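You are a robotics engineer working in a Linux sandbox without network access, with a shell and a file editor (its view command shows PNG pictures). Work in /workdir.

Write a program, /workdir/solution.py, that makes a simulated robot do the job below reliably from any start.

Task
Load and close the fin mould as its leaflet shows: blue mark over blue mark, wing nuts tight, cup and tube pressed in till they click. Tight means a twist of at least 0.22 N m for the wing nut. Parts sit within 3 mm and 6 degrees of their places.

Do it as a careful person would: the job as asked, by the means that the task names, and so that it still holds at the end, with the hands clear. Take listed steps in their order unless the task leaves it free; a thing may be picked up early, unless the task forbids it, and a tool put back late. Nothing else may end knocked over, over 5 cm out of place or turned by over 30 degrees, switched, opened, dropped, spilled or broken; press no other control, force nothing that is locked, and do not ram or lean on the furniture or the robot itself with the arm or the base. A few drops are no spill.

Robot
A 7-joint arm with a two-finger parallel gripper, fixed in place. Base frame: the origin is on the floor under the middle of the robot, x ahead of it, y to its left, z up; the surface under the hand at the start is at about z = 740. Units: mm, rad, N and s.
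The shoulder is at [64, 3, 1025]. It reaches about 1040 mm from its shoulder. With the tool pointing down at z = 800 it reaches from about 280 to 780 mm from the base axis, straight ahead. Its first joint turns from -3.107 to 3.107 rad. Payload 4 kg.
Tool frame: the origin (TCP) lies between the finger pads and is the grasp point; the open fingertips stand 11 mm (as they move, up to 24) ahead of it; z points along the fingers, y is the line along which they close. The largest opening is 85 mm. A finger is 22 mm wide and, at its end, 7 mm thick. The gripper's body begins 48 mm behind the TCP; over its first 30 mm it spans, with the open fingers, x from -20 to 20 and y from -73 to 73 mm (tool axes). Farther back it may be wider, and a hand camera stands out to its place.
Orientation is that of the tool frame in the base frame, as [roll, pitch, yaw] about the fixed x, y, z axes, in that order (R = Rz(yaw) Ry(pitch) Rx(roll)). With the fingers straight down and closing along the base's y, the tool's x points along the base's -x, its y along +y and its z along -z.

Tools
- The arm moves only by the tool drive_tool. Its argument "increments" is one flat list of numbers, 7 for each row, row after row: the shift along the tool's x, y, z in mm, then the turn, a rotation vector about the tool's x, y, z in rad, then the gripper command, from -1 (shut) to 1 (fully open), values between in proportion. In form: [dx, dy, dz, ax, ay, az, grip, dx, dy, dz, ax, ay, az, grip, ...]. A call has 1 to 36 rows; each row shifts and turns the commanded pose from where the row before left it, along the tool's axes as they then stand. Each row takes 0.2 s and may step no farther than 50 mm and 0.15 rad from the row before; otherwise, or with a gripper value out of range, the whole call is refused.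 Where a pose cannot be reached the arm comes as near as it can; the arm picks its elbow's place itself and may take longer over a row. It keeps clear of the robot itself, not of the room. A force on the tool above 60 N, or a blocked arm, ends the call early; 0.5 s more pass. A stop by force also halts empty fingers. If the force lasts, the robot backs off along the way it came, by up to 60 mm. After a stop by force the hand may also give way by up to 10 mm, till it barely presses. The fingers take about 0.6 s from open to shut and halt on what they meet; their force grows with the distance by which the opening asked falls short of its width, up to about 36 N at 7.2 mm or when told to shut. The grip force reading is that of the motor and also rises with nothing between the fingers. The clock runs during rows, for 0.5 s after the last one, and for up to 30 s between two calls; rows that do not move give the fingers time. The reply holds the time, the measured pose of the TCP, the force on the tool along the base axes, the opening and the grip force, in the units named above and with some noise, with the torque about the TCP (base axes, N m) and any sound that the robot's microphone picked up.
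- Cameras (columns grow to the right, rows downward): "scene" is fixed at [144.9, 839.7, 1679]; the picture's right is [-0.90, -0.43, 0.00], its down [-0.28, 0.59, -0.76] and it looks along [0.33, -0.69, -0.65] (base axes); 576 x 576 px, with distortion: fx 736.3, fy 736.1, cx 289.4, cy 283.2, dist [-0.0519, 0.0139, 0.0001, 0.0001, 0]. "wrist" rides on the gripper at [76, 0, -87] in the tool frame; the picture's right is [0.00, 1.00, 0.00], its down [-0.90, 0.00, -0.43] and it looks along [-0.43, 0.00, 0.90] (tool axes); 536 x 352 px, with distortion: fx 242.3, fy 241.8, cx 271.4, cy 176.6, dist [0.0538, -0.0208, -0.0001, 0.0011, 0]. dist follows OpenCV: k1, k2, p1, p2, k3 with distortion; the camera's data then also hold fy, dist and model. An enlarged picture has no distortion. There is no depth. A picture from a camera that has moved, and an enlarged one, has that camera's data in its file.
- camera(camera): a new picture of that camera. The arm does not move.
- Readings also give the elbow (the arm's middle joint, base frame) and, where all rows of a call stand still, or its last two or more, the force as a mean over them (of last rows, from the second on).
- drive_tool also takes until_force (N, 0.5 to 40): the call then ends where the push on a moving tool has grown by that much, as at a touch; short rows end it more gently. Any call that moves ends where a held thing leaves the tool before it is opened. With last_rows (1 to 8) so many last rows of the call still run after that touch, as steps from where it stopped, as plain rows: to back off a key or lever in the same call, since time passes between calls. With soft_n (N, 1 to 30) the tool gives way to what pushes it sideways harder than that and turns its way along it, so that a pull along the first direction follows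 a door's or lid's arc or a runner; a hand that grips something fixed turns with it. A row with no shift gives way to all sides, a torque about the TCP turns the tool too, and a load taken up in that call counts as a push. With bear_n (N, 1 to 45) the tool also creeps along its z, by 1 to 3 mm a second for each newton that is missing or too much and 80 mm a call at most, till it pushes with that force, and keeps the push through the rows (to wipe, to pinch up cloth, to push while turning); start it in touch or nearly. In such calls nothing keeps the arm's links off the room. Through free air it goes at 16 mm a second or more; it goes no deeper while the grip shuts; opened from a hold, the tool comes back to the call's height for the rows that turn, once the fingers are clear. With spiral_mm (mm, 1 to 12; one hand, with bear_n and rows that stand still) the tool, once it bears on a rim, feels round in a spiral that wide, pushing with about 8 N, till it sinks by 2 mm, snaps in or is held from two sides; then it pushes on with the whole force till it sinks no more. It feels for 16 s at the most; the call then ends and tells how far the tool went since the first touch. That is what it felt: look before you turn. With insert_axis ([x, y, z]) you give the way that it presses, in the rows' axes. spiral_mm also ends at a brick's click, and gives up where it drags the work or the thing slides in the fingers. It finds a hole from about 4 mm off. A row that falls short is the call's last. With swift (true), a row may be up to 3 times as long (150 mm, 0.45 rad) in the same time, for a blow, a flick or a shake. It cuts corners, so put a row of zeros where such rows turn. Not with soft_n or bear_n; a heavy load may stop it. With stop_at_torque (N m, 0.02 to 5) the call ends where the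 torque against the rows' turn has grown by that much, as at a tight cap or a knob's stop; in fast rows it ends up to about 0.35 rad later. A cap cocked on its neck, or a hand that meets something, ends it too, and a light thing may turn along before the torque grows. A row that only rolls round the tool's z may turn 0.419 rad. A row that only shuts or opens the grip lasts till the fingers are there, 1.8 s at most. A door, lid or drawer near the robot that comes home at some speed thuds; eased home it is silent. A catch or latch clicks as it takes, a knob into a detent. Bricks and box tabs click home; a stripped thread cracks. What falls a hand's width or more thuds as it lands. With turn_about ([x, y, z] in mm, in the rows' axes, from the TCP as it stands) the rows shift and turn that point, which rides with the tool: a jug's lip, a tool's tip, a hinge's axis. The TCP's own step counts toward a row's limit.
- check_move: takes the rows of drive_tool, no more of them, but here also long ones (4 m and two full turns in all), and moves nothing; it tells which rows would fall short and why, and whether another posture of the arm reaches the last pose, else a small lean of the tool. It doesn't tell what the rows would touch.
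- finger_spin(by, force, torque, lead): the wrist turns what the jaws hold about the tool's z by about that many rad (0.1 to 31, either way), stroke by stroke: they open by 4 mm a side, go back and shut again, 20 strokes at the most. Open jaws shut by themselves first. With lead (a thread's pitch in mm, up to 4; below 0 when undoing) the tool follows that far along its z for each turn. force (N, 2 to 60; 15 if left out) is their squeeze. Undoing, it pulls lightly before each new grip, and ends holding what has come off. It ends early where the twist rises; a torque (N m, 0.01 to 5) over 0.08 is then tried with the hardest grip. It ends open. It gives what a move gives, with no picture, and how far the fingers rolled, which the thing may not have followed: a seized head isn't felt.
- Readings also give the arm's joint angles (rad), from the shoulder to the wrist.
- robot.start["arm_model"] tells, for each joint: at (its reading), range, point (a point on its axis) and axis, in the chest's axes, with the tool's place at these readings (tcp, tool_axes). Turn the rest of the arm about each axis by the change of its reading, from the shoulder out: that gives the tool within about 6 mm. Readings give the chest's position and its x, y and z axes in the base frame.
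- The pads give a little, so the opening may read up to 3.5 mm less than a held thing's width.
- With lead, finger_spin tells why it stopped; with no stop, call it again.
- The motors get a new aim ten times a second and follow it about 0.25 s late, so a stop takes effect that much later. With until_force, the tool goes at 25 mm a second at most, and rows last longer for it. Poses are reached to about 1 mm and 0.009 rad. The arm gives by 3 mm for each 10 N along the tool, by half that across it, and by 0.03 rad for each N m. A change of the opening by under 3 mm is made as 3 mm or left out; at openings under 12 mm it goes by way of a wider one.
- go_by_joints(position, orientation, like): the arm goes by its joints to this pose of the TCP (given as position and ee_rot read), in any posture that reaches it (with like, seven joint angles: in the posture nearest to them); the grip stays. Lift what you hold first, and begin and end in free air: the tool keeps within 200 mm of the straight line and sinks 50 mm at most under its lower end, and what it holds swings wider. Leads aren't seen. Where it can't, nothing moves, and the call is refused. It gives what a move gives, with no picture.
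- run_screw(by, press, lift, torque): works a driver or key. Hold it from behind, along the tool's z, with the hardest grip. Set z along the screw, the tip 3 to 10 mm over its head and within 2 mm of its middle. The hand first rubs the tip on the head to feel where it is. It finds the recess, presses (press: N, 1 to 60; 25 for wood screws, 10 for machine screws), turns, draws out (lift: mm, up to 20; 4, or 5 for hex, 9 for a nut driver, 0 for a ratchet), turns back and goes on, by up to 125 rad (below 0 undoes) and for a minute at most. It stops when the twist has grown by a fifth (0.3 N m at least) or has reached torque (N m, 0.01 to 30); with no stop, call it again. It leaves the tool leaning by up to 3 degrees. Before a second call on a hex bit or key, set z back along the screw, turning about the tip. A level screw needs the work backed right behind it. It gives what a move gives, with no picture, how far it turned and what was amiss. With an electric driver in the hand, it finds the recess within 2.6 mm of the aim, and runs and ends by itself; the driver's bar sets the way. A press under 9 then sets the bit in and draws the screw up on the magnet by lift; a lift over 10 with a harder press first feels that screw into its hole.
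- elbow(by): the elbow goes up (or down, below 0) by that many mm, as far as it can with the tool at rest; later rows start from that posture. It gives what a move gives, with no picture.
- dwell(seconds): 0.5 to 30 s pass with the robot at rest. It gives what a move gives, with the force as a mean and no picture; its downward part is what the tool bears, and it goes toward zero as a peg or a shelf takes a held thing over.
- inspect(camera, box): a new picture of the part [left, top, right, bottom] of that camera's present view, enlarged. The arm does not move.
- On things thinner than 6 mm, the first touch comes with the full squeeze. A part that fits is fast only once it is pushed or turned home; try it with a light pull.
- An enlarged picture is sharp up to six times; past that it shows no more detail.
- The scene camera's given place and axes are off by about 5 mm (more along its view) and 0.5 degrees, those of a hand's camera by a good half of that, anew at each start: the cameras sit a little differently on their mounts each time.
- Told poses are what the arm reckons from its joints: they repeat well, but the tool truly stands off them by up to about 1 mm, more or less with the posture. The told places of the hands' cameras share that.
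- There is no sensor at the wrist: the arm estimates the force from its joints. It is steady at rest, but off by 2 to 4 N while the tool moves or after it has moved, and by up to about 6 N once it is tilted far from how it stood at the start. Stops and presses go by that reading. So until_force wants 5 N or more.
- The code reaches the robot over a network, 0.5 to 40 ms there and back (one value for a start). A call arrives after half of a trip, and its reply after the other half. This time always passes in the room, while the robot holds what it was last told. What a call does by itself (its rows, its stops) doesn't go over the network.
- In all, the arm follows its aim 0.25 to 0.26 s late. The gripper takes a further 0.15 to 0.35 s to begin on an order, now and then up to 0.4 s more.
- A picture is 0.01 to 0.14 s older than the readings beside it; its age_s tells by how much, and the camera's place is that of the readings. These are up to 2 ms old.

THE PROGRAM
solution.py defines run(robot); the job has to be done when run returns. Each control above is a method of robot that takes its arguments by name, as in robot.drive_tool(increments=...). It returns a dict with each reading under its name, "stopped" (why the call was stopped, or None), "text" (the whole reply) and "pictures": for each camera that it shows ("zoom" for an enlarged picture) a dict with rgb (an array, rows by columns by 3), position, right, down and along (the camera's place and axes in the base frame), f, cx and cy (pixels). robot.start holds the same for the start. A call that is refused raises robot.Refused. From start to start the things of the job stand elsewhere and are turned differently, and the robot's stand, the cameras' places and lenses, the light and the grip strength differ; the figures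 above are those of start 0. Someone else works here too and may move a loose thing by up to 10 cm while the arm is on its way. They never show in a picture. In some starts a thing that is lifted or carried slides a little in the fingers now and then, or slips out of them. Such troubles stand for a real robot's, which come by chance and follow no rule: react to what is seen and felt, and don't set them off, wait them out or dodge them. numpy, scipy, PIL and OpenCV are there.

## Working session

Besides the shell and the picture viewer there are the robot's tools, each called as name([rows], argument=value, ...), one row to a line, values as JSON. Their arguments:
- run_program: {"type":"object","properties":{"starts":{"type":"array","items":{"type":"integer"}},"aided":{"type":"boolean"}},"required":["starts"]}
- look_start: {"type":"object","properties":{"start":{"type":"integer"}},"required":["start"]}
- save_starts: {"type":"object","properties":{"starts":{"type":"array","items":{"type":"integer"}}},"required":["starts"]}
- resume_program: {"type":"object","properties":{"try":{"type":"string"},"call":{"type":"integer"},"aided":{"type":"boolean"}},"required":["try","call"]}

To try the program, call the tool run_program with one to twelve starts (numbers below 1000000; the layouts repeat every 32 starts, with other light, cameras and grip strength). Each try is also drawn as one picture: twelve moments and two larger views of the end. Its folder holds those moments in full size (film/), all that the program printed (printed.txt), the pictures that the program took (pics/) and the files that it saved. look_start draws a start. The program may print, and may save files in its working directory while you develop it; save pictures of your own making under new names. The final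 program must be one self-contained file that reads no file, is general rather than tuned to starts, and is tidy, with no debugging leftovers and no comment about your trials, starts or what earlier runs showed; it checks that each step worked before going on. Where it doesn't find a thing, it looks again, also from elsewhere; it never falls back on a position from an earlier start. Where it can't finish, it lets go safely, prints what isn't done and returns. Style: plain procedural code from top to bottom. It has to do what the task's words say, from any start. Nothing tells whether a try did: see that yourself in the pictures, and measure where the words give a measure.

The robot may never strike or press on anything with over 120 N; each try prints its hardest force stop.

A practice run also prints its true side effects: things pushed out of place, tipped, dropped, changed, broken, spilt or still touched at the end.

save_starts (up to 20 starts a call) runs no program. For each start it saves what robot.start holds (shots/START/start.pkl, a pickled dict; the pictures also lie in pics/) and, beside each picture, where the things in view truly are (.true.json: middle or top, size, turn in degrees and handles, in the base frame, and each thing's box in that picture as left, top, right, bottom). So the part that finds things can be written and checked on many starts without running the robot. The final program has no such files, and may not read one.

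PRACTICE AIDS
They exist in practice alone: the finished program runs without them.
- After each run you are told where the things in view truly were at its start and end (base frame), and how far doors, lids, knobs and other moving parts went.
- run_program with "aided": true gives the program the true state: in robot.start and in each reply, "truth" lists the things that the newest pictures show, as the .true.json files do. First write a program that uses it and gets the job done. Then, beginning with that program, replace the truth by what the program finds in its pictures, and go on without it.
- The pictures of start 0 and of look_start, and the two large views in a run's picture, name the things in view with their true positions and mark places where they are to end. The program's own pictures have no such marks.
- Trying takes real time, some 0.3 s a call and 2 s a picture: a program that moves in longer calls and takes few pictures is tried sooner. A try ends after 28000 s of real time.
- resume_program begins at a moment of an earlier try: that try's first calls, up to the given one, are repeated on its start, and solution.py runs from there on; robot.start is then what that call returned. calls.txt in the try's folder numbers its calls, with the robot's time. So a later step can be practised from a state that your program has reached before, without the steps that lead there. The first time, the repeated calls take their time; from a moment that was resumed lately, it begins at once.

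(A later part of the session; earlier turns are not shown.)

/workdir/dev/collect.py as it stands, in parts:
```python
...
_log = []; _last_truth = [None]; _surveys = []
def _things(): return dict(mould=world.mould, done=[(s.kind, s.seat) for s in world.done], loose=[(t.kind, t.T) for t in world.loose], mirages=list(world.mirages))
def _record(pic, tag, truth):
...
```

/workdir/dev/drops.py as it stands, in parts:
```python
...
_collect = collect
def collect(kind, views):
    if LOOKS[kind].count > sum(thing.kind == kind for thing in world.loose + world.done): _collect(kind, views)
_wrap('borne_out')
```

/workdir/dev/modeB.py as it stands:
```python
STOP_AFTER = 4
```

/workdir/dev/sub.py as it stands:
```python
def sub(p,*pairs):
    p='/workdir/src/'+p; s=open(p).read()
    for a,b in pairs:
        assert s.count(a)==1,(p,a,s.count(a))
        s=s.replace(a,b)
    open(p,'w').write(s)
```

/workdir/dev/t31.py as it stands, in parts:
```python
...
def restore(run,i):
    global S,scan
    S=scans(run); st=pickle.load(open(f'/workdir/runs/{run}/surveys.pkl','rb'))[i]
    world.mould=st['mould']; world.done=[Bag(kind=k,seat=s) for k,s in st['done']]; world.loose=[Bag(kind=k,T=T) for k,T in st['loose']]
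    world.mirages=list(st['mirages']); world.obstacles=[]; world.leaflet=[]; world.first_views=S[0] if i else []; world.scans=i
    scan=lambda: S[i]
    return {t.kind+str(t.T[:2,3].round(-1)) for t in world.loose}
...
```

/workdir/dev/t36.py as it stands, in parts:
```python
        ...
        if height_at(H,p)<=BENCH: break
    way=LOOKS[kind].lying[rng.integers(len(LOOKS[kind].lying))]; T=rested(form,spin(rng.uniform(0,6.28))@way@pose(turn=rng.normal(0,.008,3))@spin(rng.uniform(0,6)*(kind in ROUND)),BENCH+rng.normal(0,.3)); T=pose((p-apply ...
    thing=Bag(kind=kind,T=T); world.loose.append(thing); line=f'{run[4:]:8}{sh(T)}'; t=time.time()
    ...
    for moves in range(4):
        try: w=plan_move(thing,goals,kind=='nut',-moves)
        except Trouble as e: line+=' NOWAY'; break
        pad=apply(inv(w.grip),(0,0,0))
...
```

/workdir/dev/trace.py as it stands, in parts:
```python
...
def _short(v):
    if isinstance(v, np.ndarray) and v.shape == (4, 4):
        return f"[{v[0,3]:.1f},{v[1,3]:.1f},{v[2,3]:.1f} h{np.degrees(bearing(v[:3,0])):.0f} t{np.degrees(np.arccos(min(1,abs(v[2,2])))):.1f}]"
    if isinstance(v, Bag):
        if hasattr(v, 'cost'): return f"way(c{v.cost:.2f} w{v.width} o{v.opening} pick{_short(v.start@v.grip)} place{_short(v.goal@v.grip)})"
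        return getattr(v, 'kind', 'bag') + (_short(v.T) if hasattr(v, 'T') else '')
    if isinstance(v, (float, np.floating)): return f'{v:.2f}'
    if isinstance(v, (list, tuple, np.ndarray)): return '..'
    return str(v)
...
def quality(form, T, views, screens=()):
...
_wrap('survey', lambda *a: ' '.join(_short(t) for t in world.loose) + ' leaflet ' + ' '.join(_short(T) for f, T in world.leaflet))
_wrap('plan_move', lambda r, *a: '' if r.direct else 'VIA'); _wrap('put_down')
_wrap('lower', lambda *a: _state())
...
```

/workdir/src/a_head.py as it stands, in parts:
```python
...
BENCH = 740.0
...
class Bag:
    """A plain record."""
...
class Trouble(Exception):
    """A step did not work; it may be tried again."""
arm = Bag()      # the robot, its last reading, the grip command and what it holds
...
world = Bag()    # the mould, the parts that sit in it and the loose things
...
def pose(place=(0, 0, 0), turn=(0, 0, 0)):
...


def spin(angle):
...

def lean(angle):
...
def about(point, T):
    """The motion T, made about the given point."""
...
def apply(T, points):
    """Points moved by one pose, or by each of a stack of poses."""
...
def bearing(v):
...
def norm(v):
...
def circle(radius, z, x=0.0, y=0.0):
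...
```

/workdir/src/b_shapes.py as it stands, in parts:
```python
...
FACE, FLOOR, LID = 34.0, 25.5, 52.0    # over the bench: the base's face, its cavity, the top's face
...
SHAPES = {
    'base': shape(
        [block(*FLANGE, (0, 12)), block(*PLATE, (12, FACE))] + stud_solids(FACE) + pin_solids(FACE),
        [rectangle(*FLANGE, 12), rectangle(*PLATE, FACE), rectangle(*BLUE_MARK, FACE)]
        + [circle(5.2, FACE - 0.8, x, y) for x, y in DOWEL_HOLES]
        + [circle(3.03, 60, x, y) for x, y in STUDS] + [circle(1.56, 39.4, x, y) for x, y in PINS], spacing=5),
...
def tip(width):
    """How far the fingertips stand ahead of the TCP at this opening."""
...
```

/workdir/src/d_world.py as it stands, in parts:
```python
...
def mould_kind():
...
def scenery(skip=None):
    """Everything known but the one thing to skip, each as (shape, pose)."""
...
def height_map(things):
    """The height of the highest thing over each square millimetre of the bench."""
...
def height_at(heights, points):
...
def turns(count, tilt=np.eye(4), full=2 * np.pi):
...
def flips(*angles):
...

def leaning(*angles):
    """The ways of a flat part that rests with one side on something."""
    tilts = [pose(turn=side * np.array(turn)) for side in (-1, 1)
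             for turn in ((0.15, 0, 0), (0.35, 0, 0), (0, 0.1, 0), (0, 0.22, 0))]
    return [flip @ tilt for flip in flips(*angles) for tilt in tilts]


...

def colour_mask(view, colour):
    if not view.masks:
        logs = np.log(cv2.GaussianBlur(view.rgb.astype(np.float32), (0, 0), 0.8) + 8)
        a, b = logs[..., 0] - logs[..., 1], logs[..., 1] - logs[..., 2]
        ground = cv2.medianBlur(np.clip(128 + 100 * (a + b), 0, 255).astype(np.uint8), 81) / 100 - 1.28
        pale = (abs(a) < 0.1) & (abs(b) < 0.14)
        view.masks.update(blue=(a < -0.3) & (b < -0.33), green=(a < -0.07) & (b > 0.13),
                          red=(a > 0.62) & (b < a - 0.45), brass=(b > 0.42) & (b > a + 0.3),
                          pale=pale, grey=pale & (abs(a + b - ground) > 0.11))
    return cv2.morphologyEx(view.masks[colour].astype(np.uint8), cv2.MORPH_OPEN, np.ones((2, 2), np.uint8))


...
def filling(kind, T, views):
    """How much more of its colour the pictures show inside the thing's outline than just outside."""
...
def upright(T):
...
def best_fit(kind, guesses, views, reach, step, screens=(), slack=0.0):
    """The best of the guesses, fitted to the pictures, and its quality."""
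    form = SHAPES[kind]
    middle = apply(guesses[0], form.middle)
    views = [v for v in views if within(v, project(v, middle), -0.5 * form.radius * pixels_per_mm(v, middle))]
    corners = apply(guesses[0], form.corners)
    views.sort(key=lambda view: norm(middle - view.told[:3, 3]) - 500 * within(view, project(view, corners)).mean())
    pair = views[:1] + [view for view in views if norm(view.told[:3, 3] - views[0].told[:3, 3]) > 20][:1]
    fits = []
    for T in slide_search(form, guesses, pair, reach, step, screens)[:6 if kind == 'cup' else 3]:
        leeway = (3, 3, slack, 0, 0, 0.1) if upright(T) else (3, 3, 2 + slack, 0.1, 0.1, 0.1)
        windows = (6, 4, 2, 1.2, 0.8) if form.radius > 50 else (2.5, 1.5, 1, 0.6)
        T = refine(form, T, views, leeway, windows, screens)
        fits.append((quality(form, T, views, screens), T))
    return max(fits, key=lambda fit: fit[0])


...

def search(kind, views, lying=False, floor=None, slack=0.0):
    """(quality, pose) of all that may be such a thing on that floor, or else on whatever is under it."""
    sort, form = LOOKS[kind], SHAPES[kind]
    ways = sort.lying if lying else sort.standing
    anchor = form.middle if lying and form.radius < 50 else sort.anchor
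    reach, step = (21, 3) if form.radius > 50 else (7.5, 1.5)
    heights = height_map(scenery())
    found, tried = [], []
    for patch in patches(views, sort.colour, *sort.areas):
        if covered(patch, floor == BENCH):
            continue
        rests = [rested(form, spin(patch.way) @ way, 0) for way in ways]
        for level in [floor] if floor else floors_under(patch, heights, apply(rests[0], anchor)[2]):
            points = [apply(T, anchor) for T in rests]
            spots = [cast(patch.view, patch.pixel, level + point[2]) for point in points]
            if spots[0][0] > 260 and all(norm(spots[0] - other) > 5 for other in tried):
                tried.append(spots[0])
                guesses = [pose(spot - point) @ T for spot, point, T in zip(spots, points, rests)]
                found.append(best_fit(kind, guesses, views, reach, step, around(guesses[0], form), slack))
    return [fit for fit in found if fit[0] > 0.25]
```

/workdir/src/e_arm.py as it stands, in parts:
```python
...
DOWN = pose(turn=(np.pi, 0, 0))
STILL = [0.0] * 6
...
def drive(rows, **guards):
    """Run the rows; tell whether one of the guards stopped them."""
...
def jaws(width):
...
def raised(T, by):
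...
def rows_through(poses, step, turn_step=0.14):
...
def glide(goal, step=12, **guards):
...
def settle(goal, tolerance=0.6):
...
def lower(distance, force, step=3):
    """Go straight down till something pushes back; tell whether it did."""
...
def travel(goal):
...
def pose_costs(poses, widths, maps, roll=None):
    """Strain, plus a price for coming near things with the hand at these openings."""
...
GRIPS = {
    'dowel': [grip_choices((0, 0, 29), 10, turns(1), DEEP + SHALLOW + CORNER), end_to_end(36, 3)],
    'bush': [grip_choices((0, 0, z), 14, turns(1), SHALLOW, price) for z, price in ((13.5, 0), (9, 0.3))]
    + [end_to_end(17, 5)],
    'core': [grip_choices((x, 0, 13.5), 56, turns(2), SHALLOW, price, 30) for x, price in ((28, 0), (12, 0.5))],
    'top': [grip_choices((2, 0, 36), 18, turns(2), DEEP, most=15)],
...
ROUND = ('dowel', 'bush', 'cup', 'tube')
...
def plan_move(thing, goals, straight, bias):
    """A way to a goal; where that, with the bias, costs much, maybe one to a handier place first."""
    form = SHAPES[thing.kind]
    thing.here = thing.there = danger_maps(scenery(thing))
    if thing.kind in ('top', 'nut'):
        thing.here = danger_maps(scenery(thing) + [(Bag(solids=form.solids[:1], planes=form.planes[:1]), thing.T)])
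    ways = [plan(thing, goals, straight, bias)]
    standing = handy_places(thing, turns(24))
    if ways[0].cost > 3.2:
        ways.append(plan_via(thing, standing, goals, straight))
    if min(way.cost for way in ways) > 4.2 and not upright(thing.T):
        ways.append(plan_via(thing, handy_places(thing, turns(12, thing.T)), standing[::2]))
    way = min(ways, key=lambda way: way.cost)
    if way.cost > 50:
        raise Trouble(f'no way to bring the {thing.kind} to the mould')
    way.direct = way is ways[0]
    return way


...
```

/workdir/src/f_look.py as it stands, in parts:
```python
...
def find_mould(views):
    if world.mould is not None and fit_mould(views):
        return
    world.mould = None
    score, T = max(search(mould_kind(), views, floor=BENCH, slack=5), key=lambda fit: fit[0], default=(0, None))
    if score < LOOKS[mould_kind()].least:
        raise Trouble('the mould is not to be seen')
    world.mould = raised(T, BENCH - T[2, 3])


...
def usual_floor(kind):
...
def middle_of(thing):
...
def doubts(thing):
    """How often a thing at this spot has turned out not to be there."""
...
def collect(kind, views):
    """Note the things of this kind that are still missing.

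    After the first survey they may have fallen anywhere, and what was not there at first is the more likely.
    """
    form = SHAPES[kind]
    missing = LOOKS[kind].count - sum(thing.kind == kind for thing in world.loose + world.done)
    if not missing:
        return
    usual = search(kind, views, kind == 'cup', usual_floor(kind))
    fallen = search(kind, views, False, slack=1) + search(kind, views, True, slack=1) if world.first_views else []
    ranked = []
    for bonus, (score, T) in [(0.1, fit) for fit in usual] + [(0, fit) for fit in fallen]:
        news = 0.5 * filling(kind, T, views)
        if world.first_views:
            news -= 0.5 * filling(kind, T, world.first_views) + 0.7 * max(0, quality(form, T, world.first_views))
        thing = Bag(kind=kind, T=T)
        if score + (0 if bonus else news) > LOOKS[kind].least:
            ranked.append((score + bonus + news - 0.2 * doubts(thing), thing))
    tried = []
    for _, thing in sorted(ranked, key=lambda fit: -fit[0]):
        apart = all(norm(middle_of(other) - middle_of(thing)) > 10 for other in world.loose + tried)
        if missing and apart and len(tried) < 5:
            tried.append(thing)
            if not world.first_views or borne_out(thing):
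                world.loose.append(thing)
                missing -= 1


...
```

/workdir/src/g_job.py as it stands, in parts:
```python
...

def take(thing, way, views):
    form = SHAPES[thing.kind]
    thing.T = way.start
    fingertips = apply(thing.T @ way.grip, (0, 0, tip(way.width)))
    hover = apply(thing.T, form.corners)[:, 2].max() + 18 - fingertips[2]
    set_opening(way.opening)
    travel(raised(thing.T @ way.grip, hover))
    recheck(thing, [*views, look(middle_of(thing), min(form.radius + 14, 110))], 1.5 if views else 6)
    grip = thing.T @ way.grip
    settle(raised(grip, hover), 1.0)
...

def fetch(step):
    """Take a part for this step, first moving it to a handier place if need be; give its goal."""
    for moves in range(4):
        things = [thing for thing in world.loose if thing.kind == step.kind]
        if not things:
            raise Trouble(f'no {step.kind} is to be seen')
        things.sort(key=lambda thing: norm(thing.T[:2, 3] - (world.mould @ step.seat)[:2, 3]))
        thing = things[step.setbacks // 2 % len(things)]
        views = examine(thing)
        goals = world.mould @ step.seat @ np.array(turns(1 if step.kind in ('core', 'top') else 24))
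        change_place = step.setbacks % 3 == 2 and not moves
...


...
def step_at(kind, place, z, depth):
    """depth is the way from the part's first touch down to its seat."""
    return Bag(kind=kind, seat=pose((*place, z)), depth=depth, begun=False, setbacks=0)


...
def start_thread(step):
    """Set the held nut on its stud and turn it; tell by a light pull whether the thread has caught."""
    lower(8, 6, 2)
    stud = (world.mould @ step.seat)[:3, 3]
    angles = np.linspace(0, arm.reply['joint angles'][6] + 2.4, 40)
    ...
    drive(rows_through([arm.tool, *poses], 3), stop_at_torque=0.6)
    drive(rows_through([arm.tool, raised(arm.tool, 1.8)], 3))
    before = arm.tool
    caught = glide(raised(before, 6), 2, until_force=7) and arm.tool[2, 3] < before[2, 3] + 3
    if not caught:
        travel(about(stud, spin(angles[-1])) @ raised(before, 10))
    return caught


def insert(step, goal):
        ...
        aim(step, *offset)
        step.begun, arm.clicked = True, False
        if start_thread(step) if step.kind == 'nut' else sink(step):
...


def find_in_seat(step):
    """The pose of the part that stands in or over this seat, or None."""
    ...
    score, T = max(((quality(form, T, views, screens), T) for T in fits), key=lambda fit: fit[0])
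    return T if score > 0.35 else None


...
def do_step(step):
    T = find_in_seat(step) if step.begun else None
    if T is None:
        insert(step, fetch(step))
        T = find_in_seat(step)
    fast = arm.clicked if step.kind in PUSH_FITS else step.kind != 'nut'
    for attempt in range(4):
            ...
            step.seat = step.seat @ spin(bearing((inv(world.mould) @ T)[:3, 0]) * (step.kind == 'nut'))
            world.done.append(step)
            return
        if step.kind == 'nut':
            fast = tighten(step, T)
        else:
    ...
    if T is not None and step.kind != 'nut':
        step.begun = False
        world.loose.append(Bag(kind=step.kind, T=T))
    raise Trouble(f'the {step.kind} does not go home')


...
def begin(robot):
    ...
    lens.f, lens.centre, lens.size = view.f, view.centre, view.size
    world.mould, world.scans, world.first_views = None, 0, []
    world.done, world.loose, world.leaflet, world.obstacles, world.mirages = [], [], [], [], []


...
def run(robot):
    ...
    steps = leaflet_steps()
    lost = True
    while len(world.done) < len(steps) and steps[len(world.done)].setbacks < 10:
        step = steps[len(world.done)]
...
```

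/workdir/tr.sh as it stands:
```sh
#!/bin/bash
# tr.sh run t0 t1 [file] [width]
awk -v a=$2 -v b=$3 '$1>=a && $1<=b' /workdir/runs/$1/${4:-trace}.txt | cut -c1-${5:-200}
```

```bash
cd /workdir && python3 - <<'EOF'
exec(open('/workdir/dev/sub.py').read())
s=open('/workdir/src/d_world.py').read()
a=s.index('def leaning('); b=s.index('def colour_mask')
s=s[:a]+'''def tipped(count, *tilts, full=2 * np.pi):
    return [way for tilt in tilts for way in turns(count, lean(tilt), full)]


def propped(*angles):
    """The ways of a flat part that rests with one side on something."""
    tilts = [pose(turn=side * np.array(turn)) for side in (-1, 1)
             for turn in ((0.15, 0, 0), (0.35, 0, 0), (0, 0.1, 0), (0, 0.22, 0))]
    return [flip @ tilt for flip in flips(*angles) for tilt in tilts]


def looks(count, colour, areas, anchor, least, *rests):
    """count: how many the job has. colour, areas (square mm), anchor: the patch that gives one away, and where on
    it that lies. least: the quality that a true fit has. rests: groups of ways that it rests, the usual one first.
    """
    return Bag(count=count, colour=colour, areas=areas, anchor=anchor, least=least, rests=rests)


SQUARE = (-0.05, 0, 0.05)
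LOOKS = {
    'base': looks(1, 'blue', (150, 800), (-45, -46.5, FACE), 0.55, flips(*SQUARE)),
    'closed': looks(1, 'blue', (150, 800), (-45, -46.5, LID), 0.55, flips(*SQUARE)),
    'top': looks(1, 'blue', (150, 800), (-45, -46.5, 18), 0.58, flips(*SQUARE), propped(*SQUARE)),
    'core': looks(1, 'green', (3000, 9000), (37, 5, 17), 0.58, flips(*np.linspace(-0.25, 0, 6)),
                  propped(-0.2, -0.12, -0.04)),
    'cup': looks(1, 'red', (400, 2200), (0, 0, 22), 0.6, tipped(24, 1.35, 1.57, 1.8), turns(1), tipped(16, 0.65, 1)),
    'tube': looks(1, 'grey', (40, 1100), (0, 0, 38), 0.5, turns(1), tipped(36, np.pi / 2), tipped(18, 0.3, 0.65, 1.1)),
    'nut': looks(2, 'grey', (90, 1000), (0, 0, 7), 0.42, turns(12, full=np.pi), turns(24, pose(turn=(2.06, 0, 0)))),
    'bush': looks(2, 'brass', (25, 420), (0, 0, 15), 0.52, turns(1), tipped(12, np.pi / 2, full=np.pi), tipped(12, 0.7)),
    'dowel': looks(2, 'grey', (14, 420), (0, 0, 35), 0.44, turns(1), tipped(18, np.pi / 2, full=np.pi),
                   tipped(14, 0.5, 1.1)),
}


'''+s[b:]
open('/workdir/src/d_world.py','w').write(s)
sub('d_world.py',
("""def search(kind, views, lying=False, floor=None, slack=0.0):
    \"\"\"(quality, pose) of all that may be such a thing on that floor, or else on whatever is under it.\"\"\"
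    sort, form = LOOKS[kind], SHAPES[kind]
    ways = sort.lying if lying else sort.standing
    anchor = form.middle if lying and form.radius < 50 else sort.anchor
""",
"""def search(kind, views, ways, floor=None, slack=0.0):
    \"\"\"(quality, pose) of all that may be such a thing on that floor, or else on whatever is under it.\"\"\"
    sort, form = LOOKS[kind], SHAPES[kind]
    anchor = sort.anchor if upright(ways[0]) or form.radius > 50 else form.middle
"""))
sub('f_look.py',
("""    score, T = max(search(mould_kind(), views, floor=BENCH, slack=5), key=lambda fit: fit[0], default=(0, None))
    if score < LOOKS[mould_kind()].least:
""","""    sort = LOOKS[mould_kind()]
    score, T = max(search(mould_kind(), views, sort.rests[0], BENCH, 5), key=lambda fit: fit[0], default=(0, None))
    if score < sort.least:
"""),
("""    form = SHAPES[kind]
    missing = LOOKS[kind].count - sum(thing.kind == kind for thing in world.loose + world.done)
    if not missing:
        return
    usual = search(kind, views, kind == 'cup', usual_floor(kind))
    fallen = search(kind, views, False, slack=1) + search(kind, views, True, slack=1) if world.first_views else []
""","""    sort, form = LOOKS[kind], SHAPES[kind]
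    missing = sort.count - sum(thing.kind == kind for thing in world.loose + world.done)
    if not missing:
        return
    usual = search(kind, views, sort.rests[0], usual_floor(kind))
    fallen = [fit for ways in sort.rests if world.first_views for fit in search(kind, views, ways, slack=1)]
"""),
("(0 if bonus else news) > LOOKS[kind].least:","(0 if bonus else news) > sort.least:"))
sub('e_arm.py',
("""    if way.cost > 50:
        raise Trouble(f'no way to bring the {thing.kind} to the mould')
""",""))
sub('g_job.py',
("""def fetch(step):""",
"""def drag(thing):
    \"\"\"Slide a thing toward free bench under the fingertips; they straddle it if it is round.\"\"\"
    form = SHAPES[thing.kind]
    corners, head = apply(thing.T, form.corners), middle_of(thing)
    head[2] = height_at(height_map([(form, thing.T)]), head)
    crowd = cv2.blur(np.clip(height_map(scenery(thing)) - corners[:, 2].min() - 2, 0, 15), (21, 21))
    shifts = circle(30, 0)
    costs = sum(height_at(crowd, corners + share * shifts[:, None]).mean(1) for share in (0.3, 0.6, 1))
    shift = pose(shifts[(costs + 0.01 * norm(head + shifts - (540, 0, BENCH))).argmin()])
    rolls = thing.kind in ROUND and thing.T[2, 2] < 0.5
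    opening = 0.6 * GRIPS[thing.kind][0].width * rolls
    poses = np.array([pose(head) @ turn @ DOWN @ lean(tilt) @ pose((0, 0, -tip(opening) - 2))
                      for turn in (flips(bearing(thing.T[:3, 2])) if rolls else turns(24)) for tilt in (0, -0.4, 0.4)])
    costs = sum(pose_costs(some, [opening], thing.there) for some in (poses, shift @ poses))
    if np.isfinite(costs.min()):
        jaws(opening)
        travel(raised(poses[costs.argmin()], 12))
        settle(raised(poses[costs.argmin()], 4))
        lower(14, 6)
        glide(shift @ arm.tool, 3, bear_n=6)
        glide(raised(arm.tool, 30))


def fetch(step):"""),
("""        take(thing, way, views)
        if way.direct:""",
"""        if way.cost > 50:
            drag(thing)
            raise Trouble(f'the {step.kind} cannot be gripped where it is')
        take(thing, way, views)
        if way.direct:"""),
("""    lower(8, 6, 2)
    stud =""","""    pull = arm.reply['contact_force'][2] / 2 - 6
    lower(8, 6, 2)
    stud ="""),
("""    drive(rows_through([arm.tool, raised(arm.tool, 1.8)], 3))
    before = arm.tool
    caught = glide(raised(before, 6), 2, until_force=7) and arm.tool[2, 3] < before[2, 3] + 3
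    if not caught:
        travel(about(stud, spin(angles[-1])) @ raised(before, 10))
    return caught
""","""    for _ in range(7):
        drive([[0, 0, -1.2, 0, 0, 0], STILL])
        if arm.reply['contact_force'][2] < pull:
            drive([[0, 0, 2, 0, 0, 0]])
            return True
    travel(about(stud, spin(angles[-1])) @ raised(arm.tool, 4))
    return False
"""),
("depth=depth, begun=False, setbacks=0)","depth=depth, stuck=False, setbacks=0)"),
("step.begun, arm.clicked = True, False","step.stuck = arm.clicked = False"),
("""    return T if score > 0.35 else None
""","""    only_cavity = step.kind == 'core' and filling('core', T, views) < 0.3
    return None if only_cavity or score < LOOKS[step.kind].least - 0.08 else T
"""),
("""    T = find_in_seat(step) if step.begun else None
    if T is None:
        insert(step, fetch(step))
        T = find_in_seat(step)
""","""    T = find_in_seat(step) if step.setbacks and not step.stuck else None
    if T is None:
        insert(step, fetch(step))
        T = find_in_seat(step)
    else:
        world.loose = [thing for thing in world.loose if norm(thing.T[:3, 3] - T[:3, 3]) > 8]
"""),
("""            world.done.append(step)
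            return
""","""            world.done.append(step)
            arm.clicked = False
            return
"""),
("""        step.begun = False
""","""        step.stuck = True
"""))
EOF
sed -i "s/_wrap('plan_move', lambda r, \*a: '' if r.direct else 'VIA')/_wrap('plan_move', lambda r, *a: '' if r.direct else 'VIA'); _wrap('drag', lambda *a: _state())/; s/if hasattr(v, 'cost'): return/if hasattr(v, 'cost') and not hasattr(v, 'grip'): return 'NOWAY'\n        if hasattr(v, 'cost'): return/" dev/trace.py
sed -i "s/LOOKS\[kind\].lying\[rng.integers(len(LOOKS\[kind\].lying))\]/rng.choice(np.array(LOOKS[kind].rests[kind!='cup']))/; s/        try: w=plan_move(thing,goals,kind=='nut',-moves)/        w=plan_move(thing,goals,kind=='nut',-moves)/; s/        except Trouble as e: line+=' NOWAY'; break/        if w.cost>50: line+=' NOWAY'; break/" dev/t36.py
./build.sh; (python3 dev/t31.py 020_start3 7 & python3 dev/t31.py 020_start11 6; wait; python3 dev/t31.py 019_start4 2,3 & python3 dev/t31.py 019_start8 1,2; wait) 2>&1 | cut -c1-300
```

```text
1572 solution.py
020_start3 7 new: cup[492,-127,745 h156 z179 t37][ 480. -127.  761.] dowel[634,-537,742 h155 z162 t31][ 625. -534.  758.] dowel[500,266,747 h-148 z21 t91][516. 273. 747.] dowel[588,-283,741 h86 z82 t86][ 591. -265.  742.] dowel[499,313,742 h-74 z-81 t66][501. 297. 749.] dowel[494,292,750 h-162 z14 t
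020_start11 6 new: tube[516,-46,793 h98 z114 t35][510. -34. 814.] bush[445,103,746 h62 z61 t40][448. 108. 752.] bush[537,112,746 h1 z13 t43][543. 114. 752.] bush[504,104,746 h91 z90 t39][504. 110. 752.] bush[518,113,755 h29 z17 t41][523. 115. 762.] lost: [] 36s
019_start4 2 new: dowel[629,165,748 h-105 z-130 t89][617. 152. 748.] lost: [] 29s
019_start4 3 new:  lost: [] 2s
019_start8 1 new: core[507,-12,740 h-82 z-73 t0][513. -59. 749.] dowel[677,-487,741 h-165 z176 t28][ 668. -487.  757.] lost: [] 23s
019_start8 2 new: core[507,-12,740 h-82 z-73 t0][514. -59. 749.] dowel[603,285,743 h-101 z-71 t88][609. 268. 744.] lost: [] 26s
```

```bash
cd /workdir && python3 - <<'EOF'
exec(open('/workdir/dev/sub.py').read())
s=open('/workdir/src/f_look.py').read()
a=s.index('def collect('); b=s.index('    tried = []')
s=s[:a]+'''def collect(kind, views):
    """Note the things of this kind that are still missing.

    After the first survey they may have fallen anywhere. Then what was not there at first, and lies near the
    last mishap, is the more likely.
    """
    sort, form = LOOKS[kind], SHAPES[kind]
    missing = sort.count - sum(thing.kind == kind for thing in world.loose + world.done)
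    if not missing:
        return
    fits = [(0.1, *fit) for fit in search(kind, views, sort.rests[0], usual_floor(kind))]
    for ways, bonus in zip(sort.rests, (0, 0, -0.1) if world.first_views else ()):
        fits += [(bonus, *fit) for fit in search(kind, views, ways, slack=1)]
    ranked = []
    for bonus, score, T in fits:
        thing = Bag(kind=kind, T=T)
        news, odds = 0.5 * filling(kind, T, views), bonus - 0.2 * doubts(thing)
        if world.first_views:
            news -= 0.5 * filling(kind, T, world.first_views) + 0.7 * max(0, quality(form, T, world.first_views))
            odds -= 0.0004 * norm(middle_of(thing) - world.mishap)
        if score + (0 if bonus > 0 else news) > sort.least:
            ranked.append((score + news + odds, thing))
'''+s[b:]
open('/workdir/src/f_look.py','w').write(s)
sub('g_job.py',("""            lost = True
            step.setbacks += 1""","""            lost, world.mishap = True, arm.tool[:3, 3]
            step.setbacks += 1"""),
("world.mould, world.scans, world.first_views = None, 0, []","world.mould, world.mishap, world.scans, world.first_views = None, None, 0, []"))
EOF
sed -i 's/world.obstacles=\[\]; world.leaflet=\[\]; world.first_views/world.mishap=st.get("mishap",np.array([550,0,800])); world.obstacles=[]; world.leaflet=[]; world.first_views/' dev/t31.py
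sed -i 's/mirages=list(world.mirages))/mirages=list(world.mirages), mishap=world.mishap)/' dev/collect.py
./build.sh dev/trace.py dev/collect.py dev/drops.py dev/modeB.py
```

```text
1725 solution.py
```

run_program(starts=[4,5,8,10,17,19], aided=true)

```text
start 4: the program ran to its end; ended at 435 s after 388 calls; force stops 0; side effects: none; picture: runs/021_start4/film.png
truly, at the start (base frame, mm): fin mould middle [473.0, 95.0, 770.0], turned 101.0 degrees; steel dowel middle [620.0, 238.0, 758.0], turned 83.0 degrees; steel dowel middle [521.0, -141.0, 758.0], turned 174.0 degrees; brass bush middle [629.0, 144.0, 749.0], turned -111.0 degrees; brass bush middle [466.0, -65.0, 749.0], turned 64.0 degrees; green fin core middle [456.0, -245.0, 749.0], turned -15.0 degrees; mould top middle [556.0, 408.0, 764.0], turned -78.0 degrees; wing nut middle [579.0, -216.0, 751.0], turned -158.0 degrees; wing nut middle [632.0, 92.0, 751.0], turned -146.0 degrees; red pouring cup middle [636.0, -5.0, 755.0], turned 102.0 degrees; white vent tube middle [655.0, -148.0, 775.0], turned -90.0 degrees; drilled block middle [655.0, -130.0, 749.0], turned -90.0 degrees; zinc anode middle [465.0, -330.0, 748.0], turned -10.0 degrees; black cleat middle [585.0, -330.0, 748.0], turned 5.0 degrees
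truly, at the end (base frame, mm): fin mould middle [473.0, 95.0, 770.0], turned 101.0 degrees; steel dowel middle [421.0, 176.0, 776.0], turned 95.0 degrees; steel dowel middle [455.0, 0.0, 776.0], turned -155.0 degrees; brass bush middle [495.0, 51.0, 774.0], turned -138.0 degrees; brass bush middle [470.0, 47.0, 774.0], turned -101.0 degrees; green fin core middle [456.0, -245.0, 749.0], turned -15.0 degrees; mould top middle [556.0, 408.0, 764.0], turned -78.0 degrees; wing nut middle [632.0, 92.0, 751.0], turned -146.0 degrees; red pouring cup middle [636.0, -5.0, 755.0], turned 102.0 degrees; white vent tube middle [655.0, -148.0, 775.0], turned -90.0 degrees; drilled block middle [655.0, -130.0, 749.0], turned -90.0 degrees; fin mould leaflet middle [843.0, -2.0, 873.0], turned -104.0 degrees; zinc anode middle [465.0, -330.0, 748.0], turned -10.0 degrees
truly, parts that move: brown mailer left inner wall turns from 90 (shut) to 0 (open) degrees: 0 at the start, 0 to 0 on the way, 0 at the end; brown mailer left wall top turns from 90 (shut) to 0 (open) degrees: 0 at the start, 0 to 0 on the way, 0 at the end; brown mailer left outer wall turns from 90 (shut) to 0 (open) degrees: -0 at the start, -0 to -0 on the way, -0 at the end; brown mailer left back ear turns from 90 (shut) to 0 (open) degrees: 0 at the start, 0 to 0 on the way, 0 at the end; brown mailer left front ear turns from 90 (shut) to 0 (open) degrees: -0 at the start, -0 to -0 on the way, -0 at the end
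78 At the dowel: the dowel was dropped
182 At the dowel: the dowel was dropped
285 At the bush: the bush was dropped
367 At the bush: the bush was dropped
435 The mould is loaded and closed.

start 5: the program ran to its end; ended at 499 s after 430 calls; force stops 0; side effects: none; picture: runs/021_start5/film.png
truly, at the start (base frame, mm): fin mould middle [660.0, 60.0, 770.0], turned -97.0 degrees; steel dowel middle [755.0, -208.0, 758.0], turned 117.0 degrees; steel dowel middle [533.0, -110.0, 758.0], turned 119.0 degrees; brass bush middle [540.0, -167.0, 749.0], turned -140.0 degrees; brass bush middle [583.0, -293.0, 749.0], turned -124.0 degrees; green fin core middle [358.0, -283.0, 749.0], turned -103.0 degrees; mould top middle [443.0, 172.0, 764.0], turned 118.0 degrees; wing nut middle [522.0, 3.0, 751.0], turned 137.0 degrees; wing nut middle [522.0, -260.0, 751.0], turned 104.0 degrees; red pouring cup middle [441.0, -277.0, 755.0], turned -145.0 degrees; white vent tube middle [659.0, -253.0, 775.0], turned -87.0 degrees; drilled block middle [658.0, -235.0, 749.0], turned -87.0 degrees; zinc anode middle [465.0, -430.0, 748.0], turned -10.0 degrees
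truly, at the end (base frame, mm): fin mould middle [660.0, 60.0, 770.0], turned -97.0 degrees; steel dowel middle [684.0, -33.0, 776.0], turned 117.0 degrees; steel dowel middle [706.0, 146.0, 776.0], turned -32.0 degrees; brass bush middle [678.0, 106.0, 774.0], turned 28.0 degrees; brass bush middle [652.0, 109.0, 774.0], turned -43.0 degrees; green fin core middle [358.0, -283.0, 749.0], turned -103.0 degrees; mould top middle [443.0, 172.0, 764.0], turned 118.0 degrees; wing nut middle [522.0, 3.0, 751.0], turned 137.0 degrees; wing nut middle [522.0, -260.0, 751.0], turned 104.0 degrees; red pouring cup middle [441.0, -277.0, 755.0], turned -145.0 degrees; white vent tube middle [659.0, -253.0, 775.0], turned -87.0 degrees; fin mould leaflet middle [912.0, -1.0, 873.0], turned -89.0 degrees; drilled block middle [658.0, -235.0, 749.0], turned -87.0 degrees
truly, parts that move: brown mailer left inner wall turns from 90 (shut) to 0 (open) degrees: 0 at the start, 0 to 0 on the way, 0 at the end; brown mailer left wall top turns from 90 (shut) to 0 (open) degrees: 0 at the start, 0 to 0 on the way, 0 at the end; brown mailer left outer wall turns from 90 (shut) to 0 (open) degrees: -0 at the start, -0 to -0 on the way, -0 at the end
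70 At the dowel: the dowel was dropped
198 At the dowel: the dowel was dropped
288 At the bush: the bush was dropped
434 At the bush: the bush was dropped
499 The mould is loaded and closed.

start 8: the program ran to its end; ended at 623 s after 521 calls; force stops 0; side effects: none; picture: runs/021_start8/film.png
truly, at the start (base frame, mm): fin mould middle [427.0, 157.0, 770.0], turned -86.0 degrees; steel dowel middle [635.0, 97.0, 758.0], turned -102.0 degrees; steel dowel middle [700.0, -59.0, 758.0], turned -169.0 degrees; brass bush middle [700.0, -251.0, 749.0], turned 77.0 degrees; brass bush middle [646.0, 148.0, 749.0], turned 24.0 degrees; green fin core middle [513.0, -59.0, 749.0], turned -82.0 degrees; mould top middle [683.0, 291.0, 764.0], turned -97.0 degrees; wing nut middle [464.0, -254.0, 751.0], turned 121.0 degrees; wing nut middle [598.0, 111.0, 751.0], turned -93.0 degrees; red pouring cup middle [679.0, 48.0, 755.0], turned 177.0 degrees; white vent tube middle [629.0, -184.0, 775.0], turned -85.0 degrees
truly, at the end (base frame, mm): fin mould middle [427.0, 157.0, 770.0], turned -86.0 degrees; steel dowel middle [469.0, 70.0, 776.0], turned -48.0 degrees; steel dowel middle [457.0, 249.0, 776.0], turned 172.0 degrees; brass bush middle [410.0, 203.0, 774.0], turned 44.0 degrees; brass bush middle [436.0, 205.0, 774.0], turned -7.0 degrees; green fin core middle [513.0, -59.0, 749.0], turned -82.0 degrees; mould top middle [683.0, 291.0, 764.0], turned -97.0 degrees; wing nut middle [464.0, -254.0, 751.0], turned 121.0 degrees; wing nut middle [598.0, 111.0, 751.0], turned -93.0 degrees; red pouring cup middle [679.0, 48.0, 755.0], turned 177.0 degrees; white vent tube middle [629.0, -184.0, 775.0], turned -85.0 degrees
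truly, parts that move: brown mailer left inner wall turns from 90 (shut) to 0 (open) degrees: 0 at the start, 0 to 0 on the way, 0 at the end; brown mailer left wall top turns from 90 (shut) to 0 (open) degrees: 0 at the start, 0 to 0 on the way, 0 at the end; brown mailer left outer wall turns from 90 (shut) to 0 (open) degrees: -0 at the start, -0 to -0 on the way, -0 at the end; brown mailer left back ear turns from 90 (shut) to 0 (open) degrees: 0 at the start, 0 to 0 on the way, 0 at the end; brown mailer left front ear turns from 90 (shut) to 0 (open) degrees: -0 at the start, -0 to -0 on the way, -0 at the end
66 At the dowel: the dowel was dropped
132 At the dowel: the dowel is not where it was
326 At the dowel: the dowel was dropped
464 At the bush: the bush was dropped
552 At the bush: the bush was dropped
623 The mould is loaded and closed.

start 10: the program ran to its end; ended at 571 s after 477 calls; force stops 0; side effects: none; picture: runs/021_start10/film.png
truly, at the start (base frame, mm): fin mould middle [539.0, 42.0, 770.0], turned 88.0 degrees; steel dowel middle [472.0, -195.0, 758.0], turned 52.0 degrees; steel dowel middle [406.0, -106.0, 758.0], turned 121.0 degrees; brass bush middle [413.0, -32.0, 749.0], turned 56.0 degrees; brass bush middle [503.0, -136.0, 749.0], turned 79.0 degrees; green fin core middle [400.0, 79.0, 749.0], turned -76.0 degrees; mould top middle [532.0, 301.0, 764.0], turned -30.0 degrees; wing nut middle [738.0, -54.0, 751.0], turned -44.0 degrees; wing nut middle [678.0, 150.0, 751.0], turned 134.0 degrees; red pouring cup middle [579.0, -122.0, 755.0], turned -67.0 degrees; white vent tube middle [668.0, -130.0, 775.0], turned -86.0 degrees
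truly, at the end (base frame, mm): fin mould middle [539.0, 42.0, 770.0], turned 88.0 degrees; steel dowel middle [500.0, -47.0, 776.0], turned 60.0 degrees; steel dowel middle [505.0, 133.0, 776.0], turned 170.0 degrees; brass bush middle [526.0, -5.0, 774.0], turned 95.0 degrees; brass bush middle [552.0, -5.0, 774.0], turned 15.0 degrees; green fin core middle [400.0, 79.0, 749.0], turned -76.0 degrees; mould top middle [532.0, 301.0, 764.0], turned -30.0 degrees; wing nut middle [738.0, -54.0, 751.0], turned -44.0 degrees; wing nut middle [678.0, 150.0, 751.0], turned 134.0 degrees; red pouring cup middle [579.0, -122.0, 755.0], turned -67.0 degrees; white vent tube middle [668.0, -130.0, 775.0], turned -86.0 degrees; drilled block middle [667.0, -112.0, 749.0], turned -86.0 degrees; zinc anode middle [465.0, -330.0, 748.0], turned -10.0 degrees; fin mould leaflet middle [890.0, 27.0, 873.0], turned -89.0 degrees; black cleat middle [585.0, -330.0, 748.0], turned 5.0 degrees
truly, parts that move: brown mailer left inner wall turns from 90 (shut) to 0 (open) degrees: 0 at the start, 0 to 0 on the way, 0 at the end; brown mailer left wall top turns from 90 (shut) to 0 (open) degrees: 0 at the start, 0 to 0 on the way, 0 at the end; brown mailer left outer wall turns from 90 (shut) to 0 (open) degrees: -0 at the start, -0 to -0 on the way, -0 at the end; brown mailer left back ear turns from 90 (shut) to 0 (open) degrees: 0 at the start, 0 to 0 on the way, 0 at the end; brown mailer left front ear turns from 90 (shut) to 0 (open) degrees: -0 at the start, -0 to -0 on the way, -0 at the end
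66 At the dowel: the dowel was dropped
221 At the dowel: the dowel was dropped
290 At the dowel: the dowel is not where it was
437 At the bush: the bush was dropped
497 At the bush: the bush was dropped
571 The mould is loaded and closed.

start 17: the program ran to its end; ended at 616 s after 502 calls; force stops 0; side effects: none; picture: runs/021_start17/film.png
truly, at the start (base frame, mm): fin mould middle [658.0, 129.0, 770.0], turned -176.0 degrees; steel dowel middle [789.0, -276.0, 758.0], turned -34.0 degrees; steel dowel middle [669.0, -20.0, 758.0], turned 13.0 degrees; brass bush middle [428.0, 98.0, 749.0], turned 108.0 degrees; brass bush middle [646.0, -283.0, 749.0], turned -101.0 degrees; green fin core middle [526.0, -182.0, 749.0], turned 44.0 degrees; mould top middle [678.0, 348.0, 764.0], turned -161.0 degrees; wing nut middle [521.0, -7.0, 751.0], turned 116.0 degrees; wing nut middle [564.0, -80.0, 751.0], turned -149.0 degrees; red pouring cup middle [803.0, -97.0, 755.0], turned 107.0 degrees; white vent tube middle [731.0, -182.0, 775.0], turned -94.0 degrees
truly, at the end (base frame, mm): fin mould middle [658.0, 129.0, 770.0], turned -176.0 degrees; steel dowel middle [571.0, 87.0, 776.0], turned -95.0 degrees; steel dowel middle [750.0, 99.0, 776.0], turned 37.0 degrees; brass bush middle [706.0, 120.0, 774.0], turned 41.0 degrees; brass bush middle [704.0, 147.0, 774.0], turned -51.0 degrees; green fin core middle [526.0, -182.0, 749.0], turned 44.0 degrees; mould top middle [678.0, 348.0, 764.0], turned -161.0 degrees; wing nut middle [521.0, -7.0, 751.0], turned 116.0 degrees; wing nut middle [564.0, -80.0, 751.0], turned -149.0 degrees; red pouring cup middle [803.0, -97.0, 755.0], turned 107.0 degrees; white vent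 tube middle [731.0, -182.0, 775.0], turned -94.0 degrees; fin mould leaflet middle [981.0, 34.0, 873.0], turned -90.0 degrees; drilled block middle [732.0, -164.0, 749.0], turned -94.0 degrees
truly, parts that move: brown mailer left inner wall turns from 90 (shut) to 0 (open) degrees: 0 at the start, 0 to 0 on the way, 0 at the end; brown mailer left wall top turns from 90 (shut) to 0 (open) degrees: 0 at the start, 0 to 0 on the way, 0 at the end; brown mailer left outer wall turns from 90 (shut) to 0 (open) degrees: -0 at the start, -0 to -0 on the way, -0 at the end; brown mailer left front ear turns from 90 (shut) to 0 (open) degrees: -0 at the start, -0 to -0 on the way, -0 at the end
66 At the dowel: the dowel was dropped
158 At the dowel: the dowel cannot be gripped where it is
242 At the dowel: the dowel was dropped
423 At the bush: the bush was dropped
545 At the bush: the bush was dropped
616 The mould is loaded and closed.

start 19: the program ran to its end; ended at 445 s after 398 calls; force stops 0; side effects: none; picture: runs/021_start19/film.png
truly, at the start (base frame, mm): fin mould middle [436.0, 122.0, 770.0], turned 75.0 degrees; steel dowel middle [646.0, -240.0, 758.0], turned -40.0 degrees; steel dowel middle [306.0, -328.0, 758.0], turned 110.0 degrees; brass bush middle [444.0, -96.0, 749.0], turned 13.0 degrees; brass bush middle [364.0, -313.0, 749.0], turned 157.0 degrees; green fin core middle [423.0, -220.0, 749.0], turned -158.0 degrees; mould top middle [656.0, 45.0, 764.0], turned 85.0 degrees; wing nut middle [659.0, -378.0, 751.0], turned 81.0 degrees; wing nut middle [489.0, -397.0, 751.0], turned 45.0 degrees; red pouring cup middle [539.0, -191.0, 755.0], turned 51.0 degrees; white vent tube middle [605.0, -298.0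, 775.0], turned -90.0 degrees; drilled block middle [605.0, -280.0, 749.0], turned -90.0 degrees; zinc anode middle [415.0, -480.0, 748.0], turned -10.0 degrees
truly, at the end (base frame, mm): fin mould middle [436.0, 122.0, 770.0], turned 75.0 degrees; steel dowel middle [424.0, 218.0, 776.0], turned -7.0 degrees; steel dowel middle [378.0, 44.0, 776.0], turned -180.0 degrees; brass bush middle [412.0, 80.0, 774.0], turned 33.0 degrees; brass bush middle [437.0, 73.0, 774.0], turned -122.0 degrees; green fin core middle [424.0, -218.0, 749.0], turned -159.0 degrees; mould top middle [656.0, 45.0, 764.0], turned 85.0 degrees; wing nut middle [659.0, -378.0, 751.0], turned 81.0 degrees; wing nut middle [489.0, -397.0, 751.0], turned 45.0 degrees; red pouring cup middle [539.0, -191.0, 755.0], turned 51.0 degrees; white vent tube middle [605.0, -298.0, 775.0], turned -90.0 degrees; drilled block middle [605.0, -280.0, 749.0], turned -90.0 degrees
truly, parts that move: brown mailer left inner wall turns from 90 (shut) to 0 (open) degrees: 0 at the start, 0 to 0 on the way, 0 at the end; brown mailer left wall top turns from 90 (shut) to 0 (open) degrees: 0 at the start, 0 to 0 on the way, 0 at the end
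74 At the dowel: the dowel was dropped
177 At the dowel: the dowel was dropped
274 At the bush: the bush was dropped
339 At the bush: the bush was dropped
445 The mould is loaded and closed.
```

```bash
cd /workdir; grep -h "DROP" runs/021_*/trace.txt | sed 's/.*DROP//' | cut -c1-130; ./tr.sh 021_start17 66 242 trace 200 | grep -v -E "aim|measure_load|fit_mould" | cut -c1-180; echo; ./tr.sh 021_start8 66 180 trace 200 | grep -v -E "aim|measure_load|fit_mould" | cut -c1-180; echo; ./tr.sh 021_start10 221 345 trace 200 | grep -v -E "aim|measure_load|fit_mould" | cut -c1-180
```

```text
 dowel 1 10 [459.5,-71.4,821.6 h-68 t0.2] [([472.0, -195.0, 758.0], 0), ([457.0, -86.0, 745.0], 90)]
 dowel 4 35 [436.9,-262.9,792.7 h-135 t42.8] [([500.0, -47.0, 776.0], 0), ([430.0, -263.0, 745.0], 90)]
 bush 8 11 [527.0,-1.7,824.4 h43 t7.4] [([526.0, -5.0, 774.0], 0), ([503.0, -136.0, 749.0], 0)]
 bush 4 14 [529.7,-60.2,842.1 h-23 t0.3] [([526.0, -5.0, 774.0], 0), ([516.0, -98.0, 749.0], 0)]
 dowel 8 12 [749.0,101.9,830.5 h-56 t7.4] [([789.0, -276.0, 758.0], 0), ([750.0, 99.0, 776.0], 0)]
 dowel 11 35 [698.3,-131.0,842.0 h16 t12.0] [([690.0, -140.0, 745.0], 90), ([750.0, 99.0, 776.0], 0)]
 bush 2 18 [491.7,103.9,801.9 h86 t0.4] [([439.0, 87.0, 747.0], 90), ([646.0, -283.0, 749.0], 0)]
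 bush 5 25 [663.9,-154.0,800.1 h-51 t0.4] [([706.0, 120.0, 774.0], 180), ([662.0, -188.0, 749.0], 0)]
 dowel 5 24 [328.6,-212.7,812.9 h-97 t4.9] [([646.0, -240.0, 758.0], 0), ([321.0, -250.0, 758.0], 0)]
 dowel 6 27 [580.6,-106.7,814.3 h11 t0.2] [([602.0, -147.0, 758.0], 0), ([378.0, 44.0, 776.0], 0)]
 bush 10 16 [415.4,81.6,834.4 h30 t7.6] [([412.0, 80.0, 774.0], 0), ([364.0, -313.0, 749.0], 0)]
 bush 3 25 [379.5,-226.8,801.1 h-17 t0.0] [([412.0, 80.0, 774.0], 0), ([370.0, -274.0, 747.0], 90)]
 dowel 4 12 [470.3,-31.0,824.2 h-47 t0.4] [([620.0, 238.0, 758.0], 0), ([485.0, -61.0, 758.0], 0)]
 dowel 4 15 [499.8,200.9,847.6 h35 t0.2] [([515.0, 207.0, 770.0], 0), ([455.0, 0.0, 776.0], 0)]
 bush 5 14 [467.9,9.4,843.7 h61 t0.4] [([629.0, 144.0, 749.0], 0), ([478.0, -54.0, 749.0], 180)]
 bush 9 13 [495.9,51.2,823.9 h41 t0.5] [([495.0, 51.0, 774.0], 0), ([470.0, 47.0, 774.0], 180)]
 dowel 6 16 [636.2,44.0,825.7 h-68 t0.2] [([755.0, -208.0, 758.0], 0), ([629.0, 19.0, 779.0], 90)]
 dowel 11 14 [681.9,-33.2,829.3 h23 t7.5] [([684.0, -33.0, 776.0], 0), ([706.0, 146.0, 776.0], 180)]
 bush 7 18 [608.3,-30.4,833.1 h35 t0.5] [([586.0, -69.0, 747.0], 90), ([583.0, -293.0, 749.0], 0)]
 bush 11 26 [619.8,-70.3,831.8 h17 t0.2] [([678.0, 106.0, 774.0], 180), ([617.0, -86.0, 749.0], 0)]
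 dowel 1 14 [570.2,151.7,813.4 h-43 t0.3] [([601.0, 156.0, 745.0], 90), ([700.0, -59.0, 758.0], 0)]
 dowel 8 36 [467.2,361.0,807.9 h110 t22.1] [([461.0, 366.0, 745.0], 90), ([457.0, 249.0, 776.0], 0)]
 bush 3 16 [572.0,168.3,801.1 h57 t0.2] [([700.0, -251.0, 749.0], 0), ([609.0, 160.0, 749.0], 0)]
 bush 5 33 [651.5,-177.9,841.7 h-32 t0.3] [([669.0, -204.0, 749.0], 0), ([436.0, 205.0, 774.0], 0)]
  66.3 DROP dowel 8 12 [749.0,101.9,830.5 h-56 t7.4] [([789.0, -276.0, 758.0], 0), ([750.0, 99.0, 776.0], 0)]
  66.3 >> At the dowel: the dowel was dropped
  78.7 unwind() -> None 
 135.5       recheck FAILED q0.12 n68 #4
 135.5   borne_out(dowel[756.5,102.1,776.2 h-153 t28.8]) -> False 
 140.3       recheck FAILED q0.17 n35 #5
 140.3   borne_out(dowel[771.4,107.0,752.4 h-153 t24.7]) -> False 
 147.6       recheck FAILED q0.03 n40 #6
 147.6   borne_out(dowel[786.9,96.7,745.2 h-91 t86.9]) -> False 
 147.6   borne_out(dowel[765.1,103.7,740.0 h27 t0.0]) -> True 
 153.1       recheck FAILED q0.10 n68 #7
 153.1   borne_out(dowel[713.9,-344.4,741.9 h-63 t28.7]) -> False 
 153.1 survey() -> None top[678.1,348.5,740.0 h-161 t0.0] core[492.1,-215.1,740.0 h44 t0.0] cup[785.5,-102.3,756.2 h-137 t88.0] tube[732.0,-181.1,750.0 h-14 t0.0] block[733.7,-161.
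 158.4 find_in_seat(dowel) -> [750.7,100.0,758.3 h-176 t0.5] dz 0.3 proud 0.4 q0.67 n44 #9
 158.4 >> The dowel is in place.
 158.4 plan_move(dowel[765.1,103.7,740.0 h27 t0.0],..,False,0) -> NOWAY 
 158.4 drag(dowel[765.1,103.7,740.0 h27 t0.0]) -> None [714.2,142.3,872.6 h30 t0.1] F[1.4, 0.3, 0.7] Tz0.04 w85.2 q[0.3 1.4 0.4]
 158.4 >> At the dowel: the dowel cannot be gripped where it is
 178.6 unwind() -> None 
 195.2   borne_out(dowel[789.5,-275.2,740.0 h15 t0.0]) -> True 
 195.2 survey() -> None top[677.5,348.9,740.0 h-161 t0.0] core[491.7,-214.8,740.0 h44 t0.0] cup[785.7,-102.3,755.2 h-80 t89.6] tube[731.9,-181.2,750.0 h-14 t0.0] block[733.3,-161.0
 219.7 find_in_seat(dowel) -> None q0.23 n56 #12
 219.7 plan_move(dowel[789.5,-275.2,740.0 h15 t0.0],..,False,0) -> way(c0.49 w10 o24 pick[785.1,-273.9,786.0 h-15 t15.0] place[569.0,83.2,804.0 h64 t15.0]) 
 224.5   recheck(dowel[789.5,-275.2,740.0 h-15 t0.0],..,6) -> None q0.67 n54 #13
 230.3   lower(31.95,7,5) -> False [783.6,-273.0,785.0 h-16 t14.9] F[0.3, 0.2, 1.4] Tz0.07 w23.5 q[0.4 1.1 0.3]
 235.8 take(dowel[789.5,-275.2,740.0 h15 t0.0],way(c0.49 w10 o24 pick[785.1,-273.9,786.0 h-15 t15.0] place[569.0,83.2,804.0 h64 t15.0]),..) -> None [783.9,-274.6,805.2 h-16 t14.9] 

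  76.7 unwind() -> None 
 123.6     recheck(dowel[589.9,143.8,737.7 h52 t68.8],..,6,3) -> None q0.42 n68 #4
 123.6   borne_out(dowel[589.9,143.8,737.7 h52 t68.8]) -> True 
 123.6 survey() -> None top[683.1,291.4,740.0 h-97 t0.0] core[506.9,-11.7,740.0 h-82 t0.0] cup[678.4,28.4,755.0 h177 t89.9] tube[629.3,-184.2,750.0 h-27 t0.0] block[627.8,-164.4,74
 127.5 find_in_seat(dowel) -> None q0.16 n57 #6
 131.8   recheck FAILED q0.35 n67 #7
 131.8 >> At the dowel: the dowel is not where it was
 140.8 unwind() -> None 

 221.3   DROP dowel 4 35 [436.9,-262.9,792.7 h-135 t42.8] [([500.0, -47.0, 776.0], 0), ([430.0, -263.0, 745.0], 90)]
 221.3 >> At the dowel: the dowel was dropped
 232.3 unwind() -> None 
 280.7     recheck(dowel[413.2,-268.5,745.4 h45 t86.7],..,6,3) -> None q0.54 n70 #21
 280.7   borne_out(dowel[413.2,-268.5,745.4 h45 t86.7]) -> True 
 280.7 survey() -> None top[531.2,301.8,740.0 h-30 t0.0] core[388.1,125.9,740.0 h-76 t0.0] cup[596.9,-113.4,756.4 h-21 t88.9] tube[667.5,-130.1,750.0 h2 t0.0] block[666.1,-110.0,74
 285.2 find_in_seat(dowel) -> None q0.11 n43 #23
 290.4   recheck FAILED q0.50 n70 #24
 290.4 >> At the dowel: the dowel is not where it was
 296.0 unwind() -> None 
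 341.6     recheck(dowel[414.6,-271.0,746.2 h13 t88.0],..,6,3) -> None q0.60 n70 #26
 341.6   borne_out(dowel[414.6,-271.0,746.2 h13 t88.0]) -> True 
 341.6 survey() -> None top[530.9,301.9,740.0 h-29 t0.0] core[387.6,125.9,740.0 h-76 t0.0] cup[597.0,-113.2,757.4 h-53 t89.1] tube[667.4,-129.8,750.0 h6 t0.0] block[666.0,-110.2,74
```

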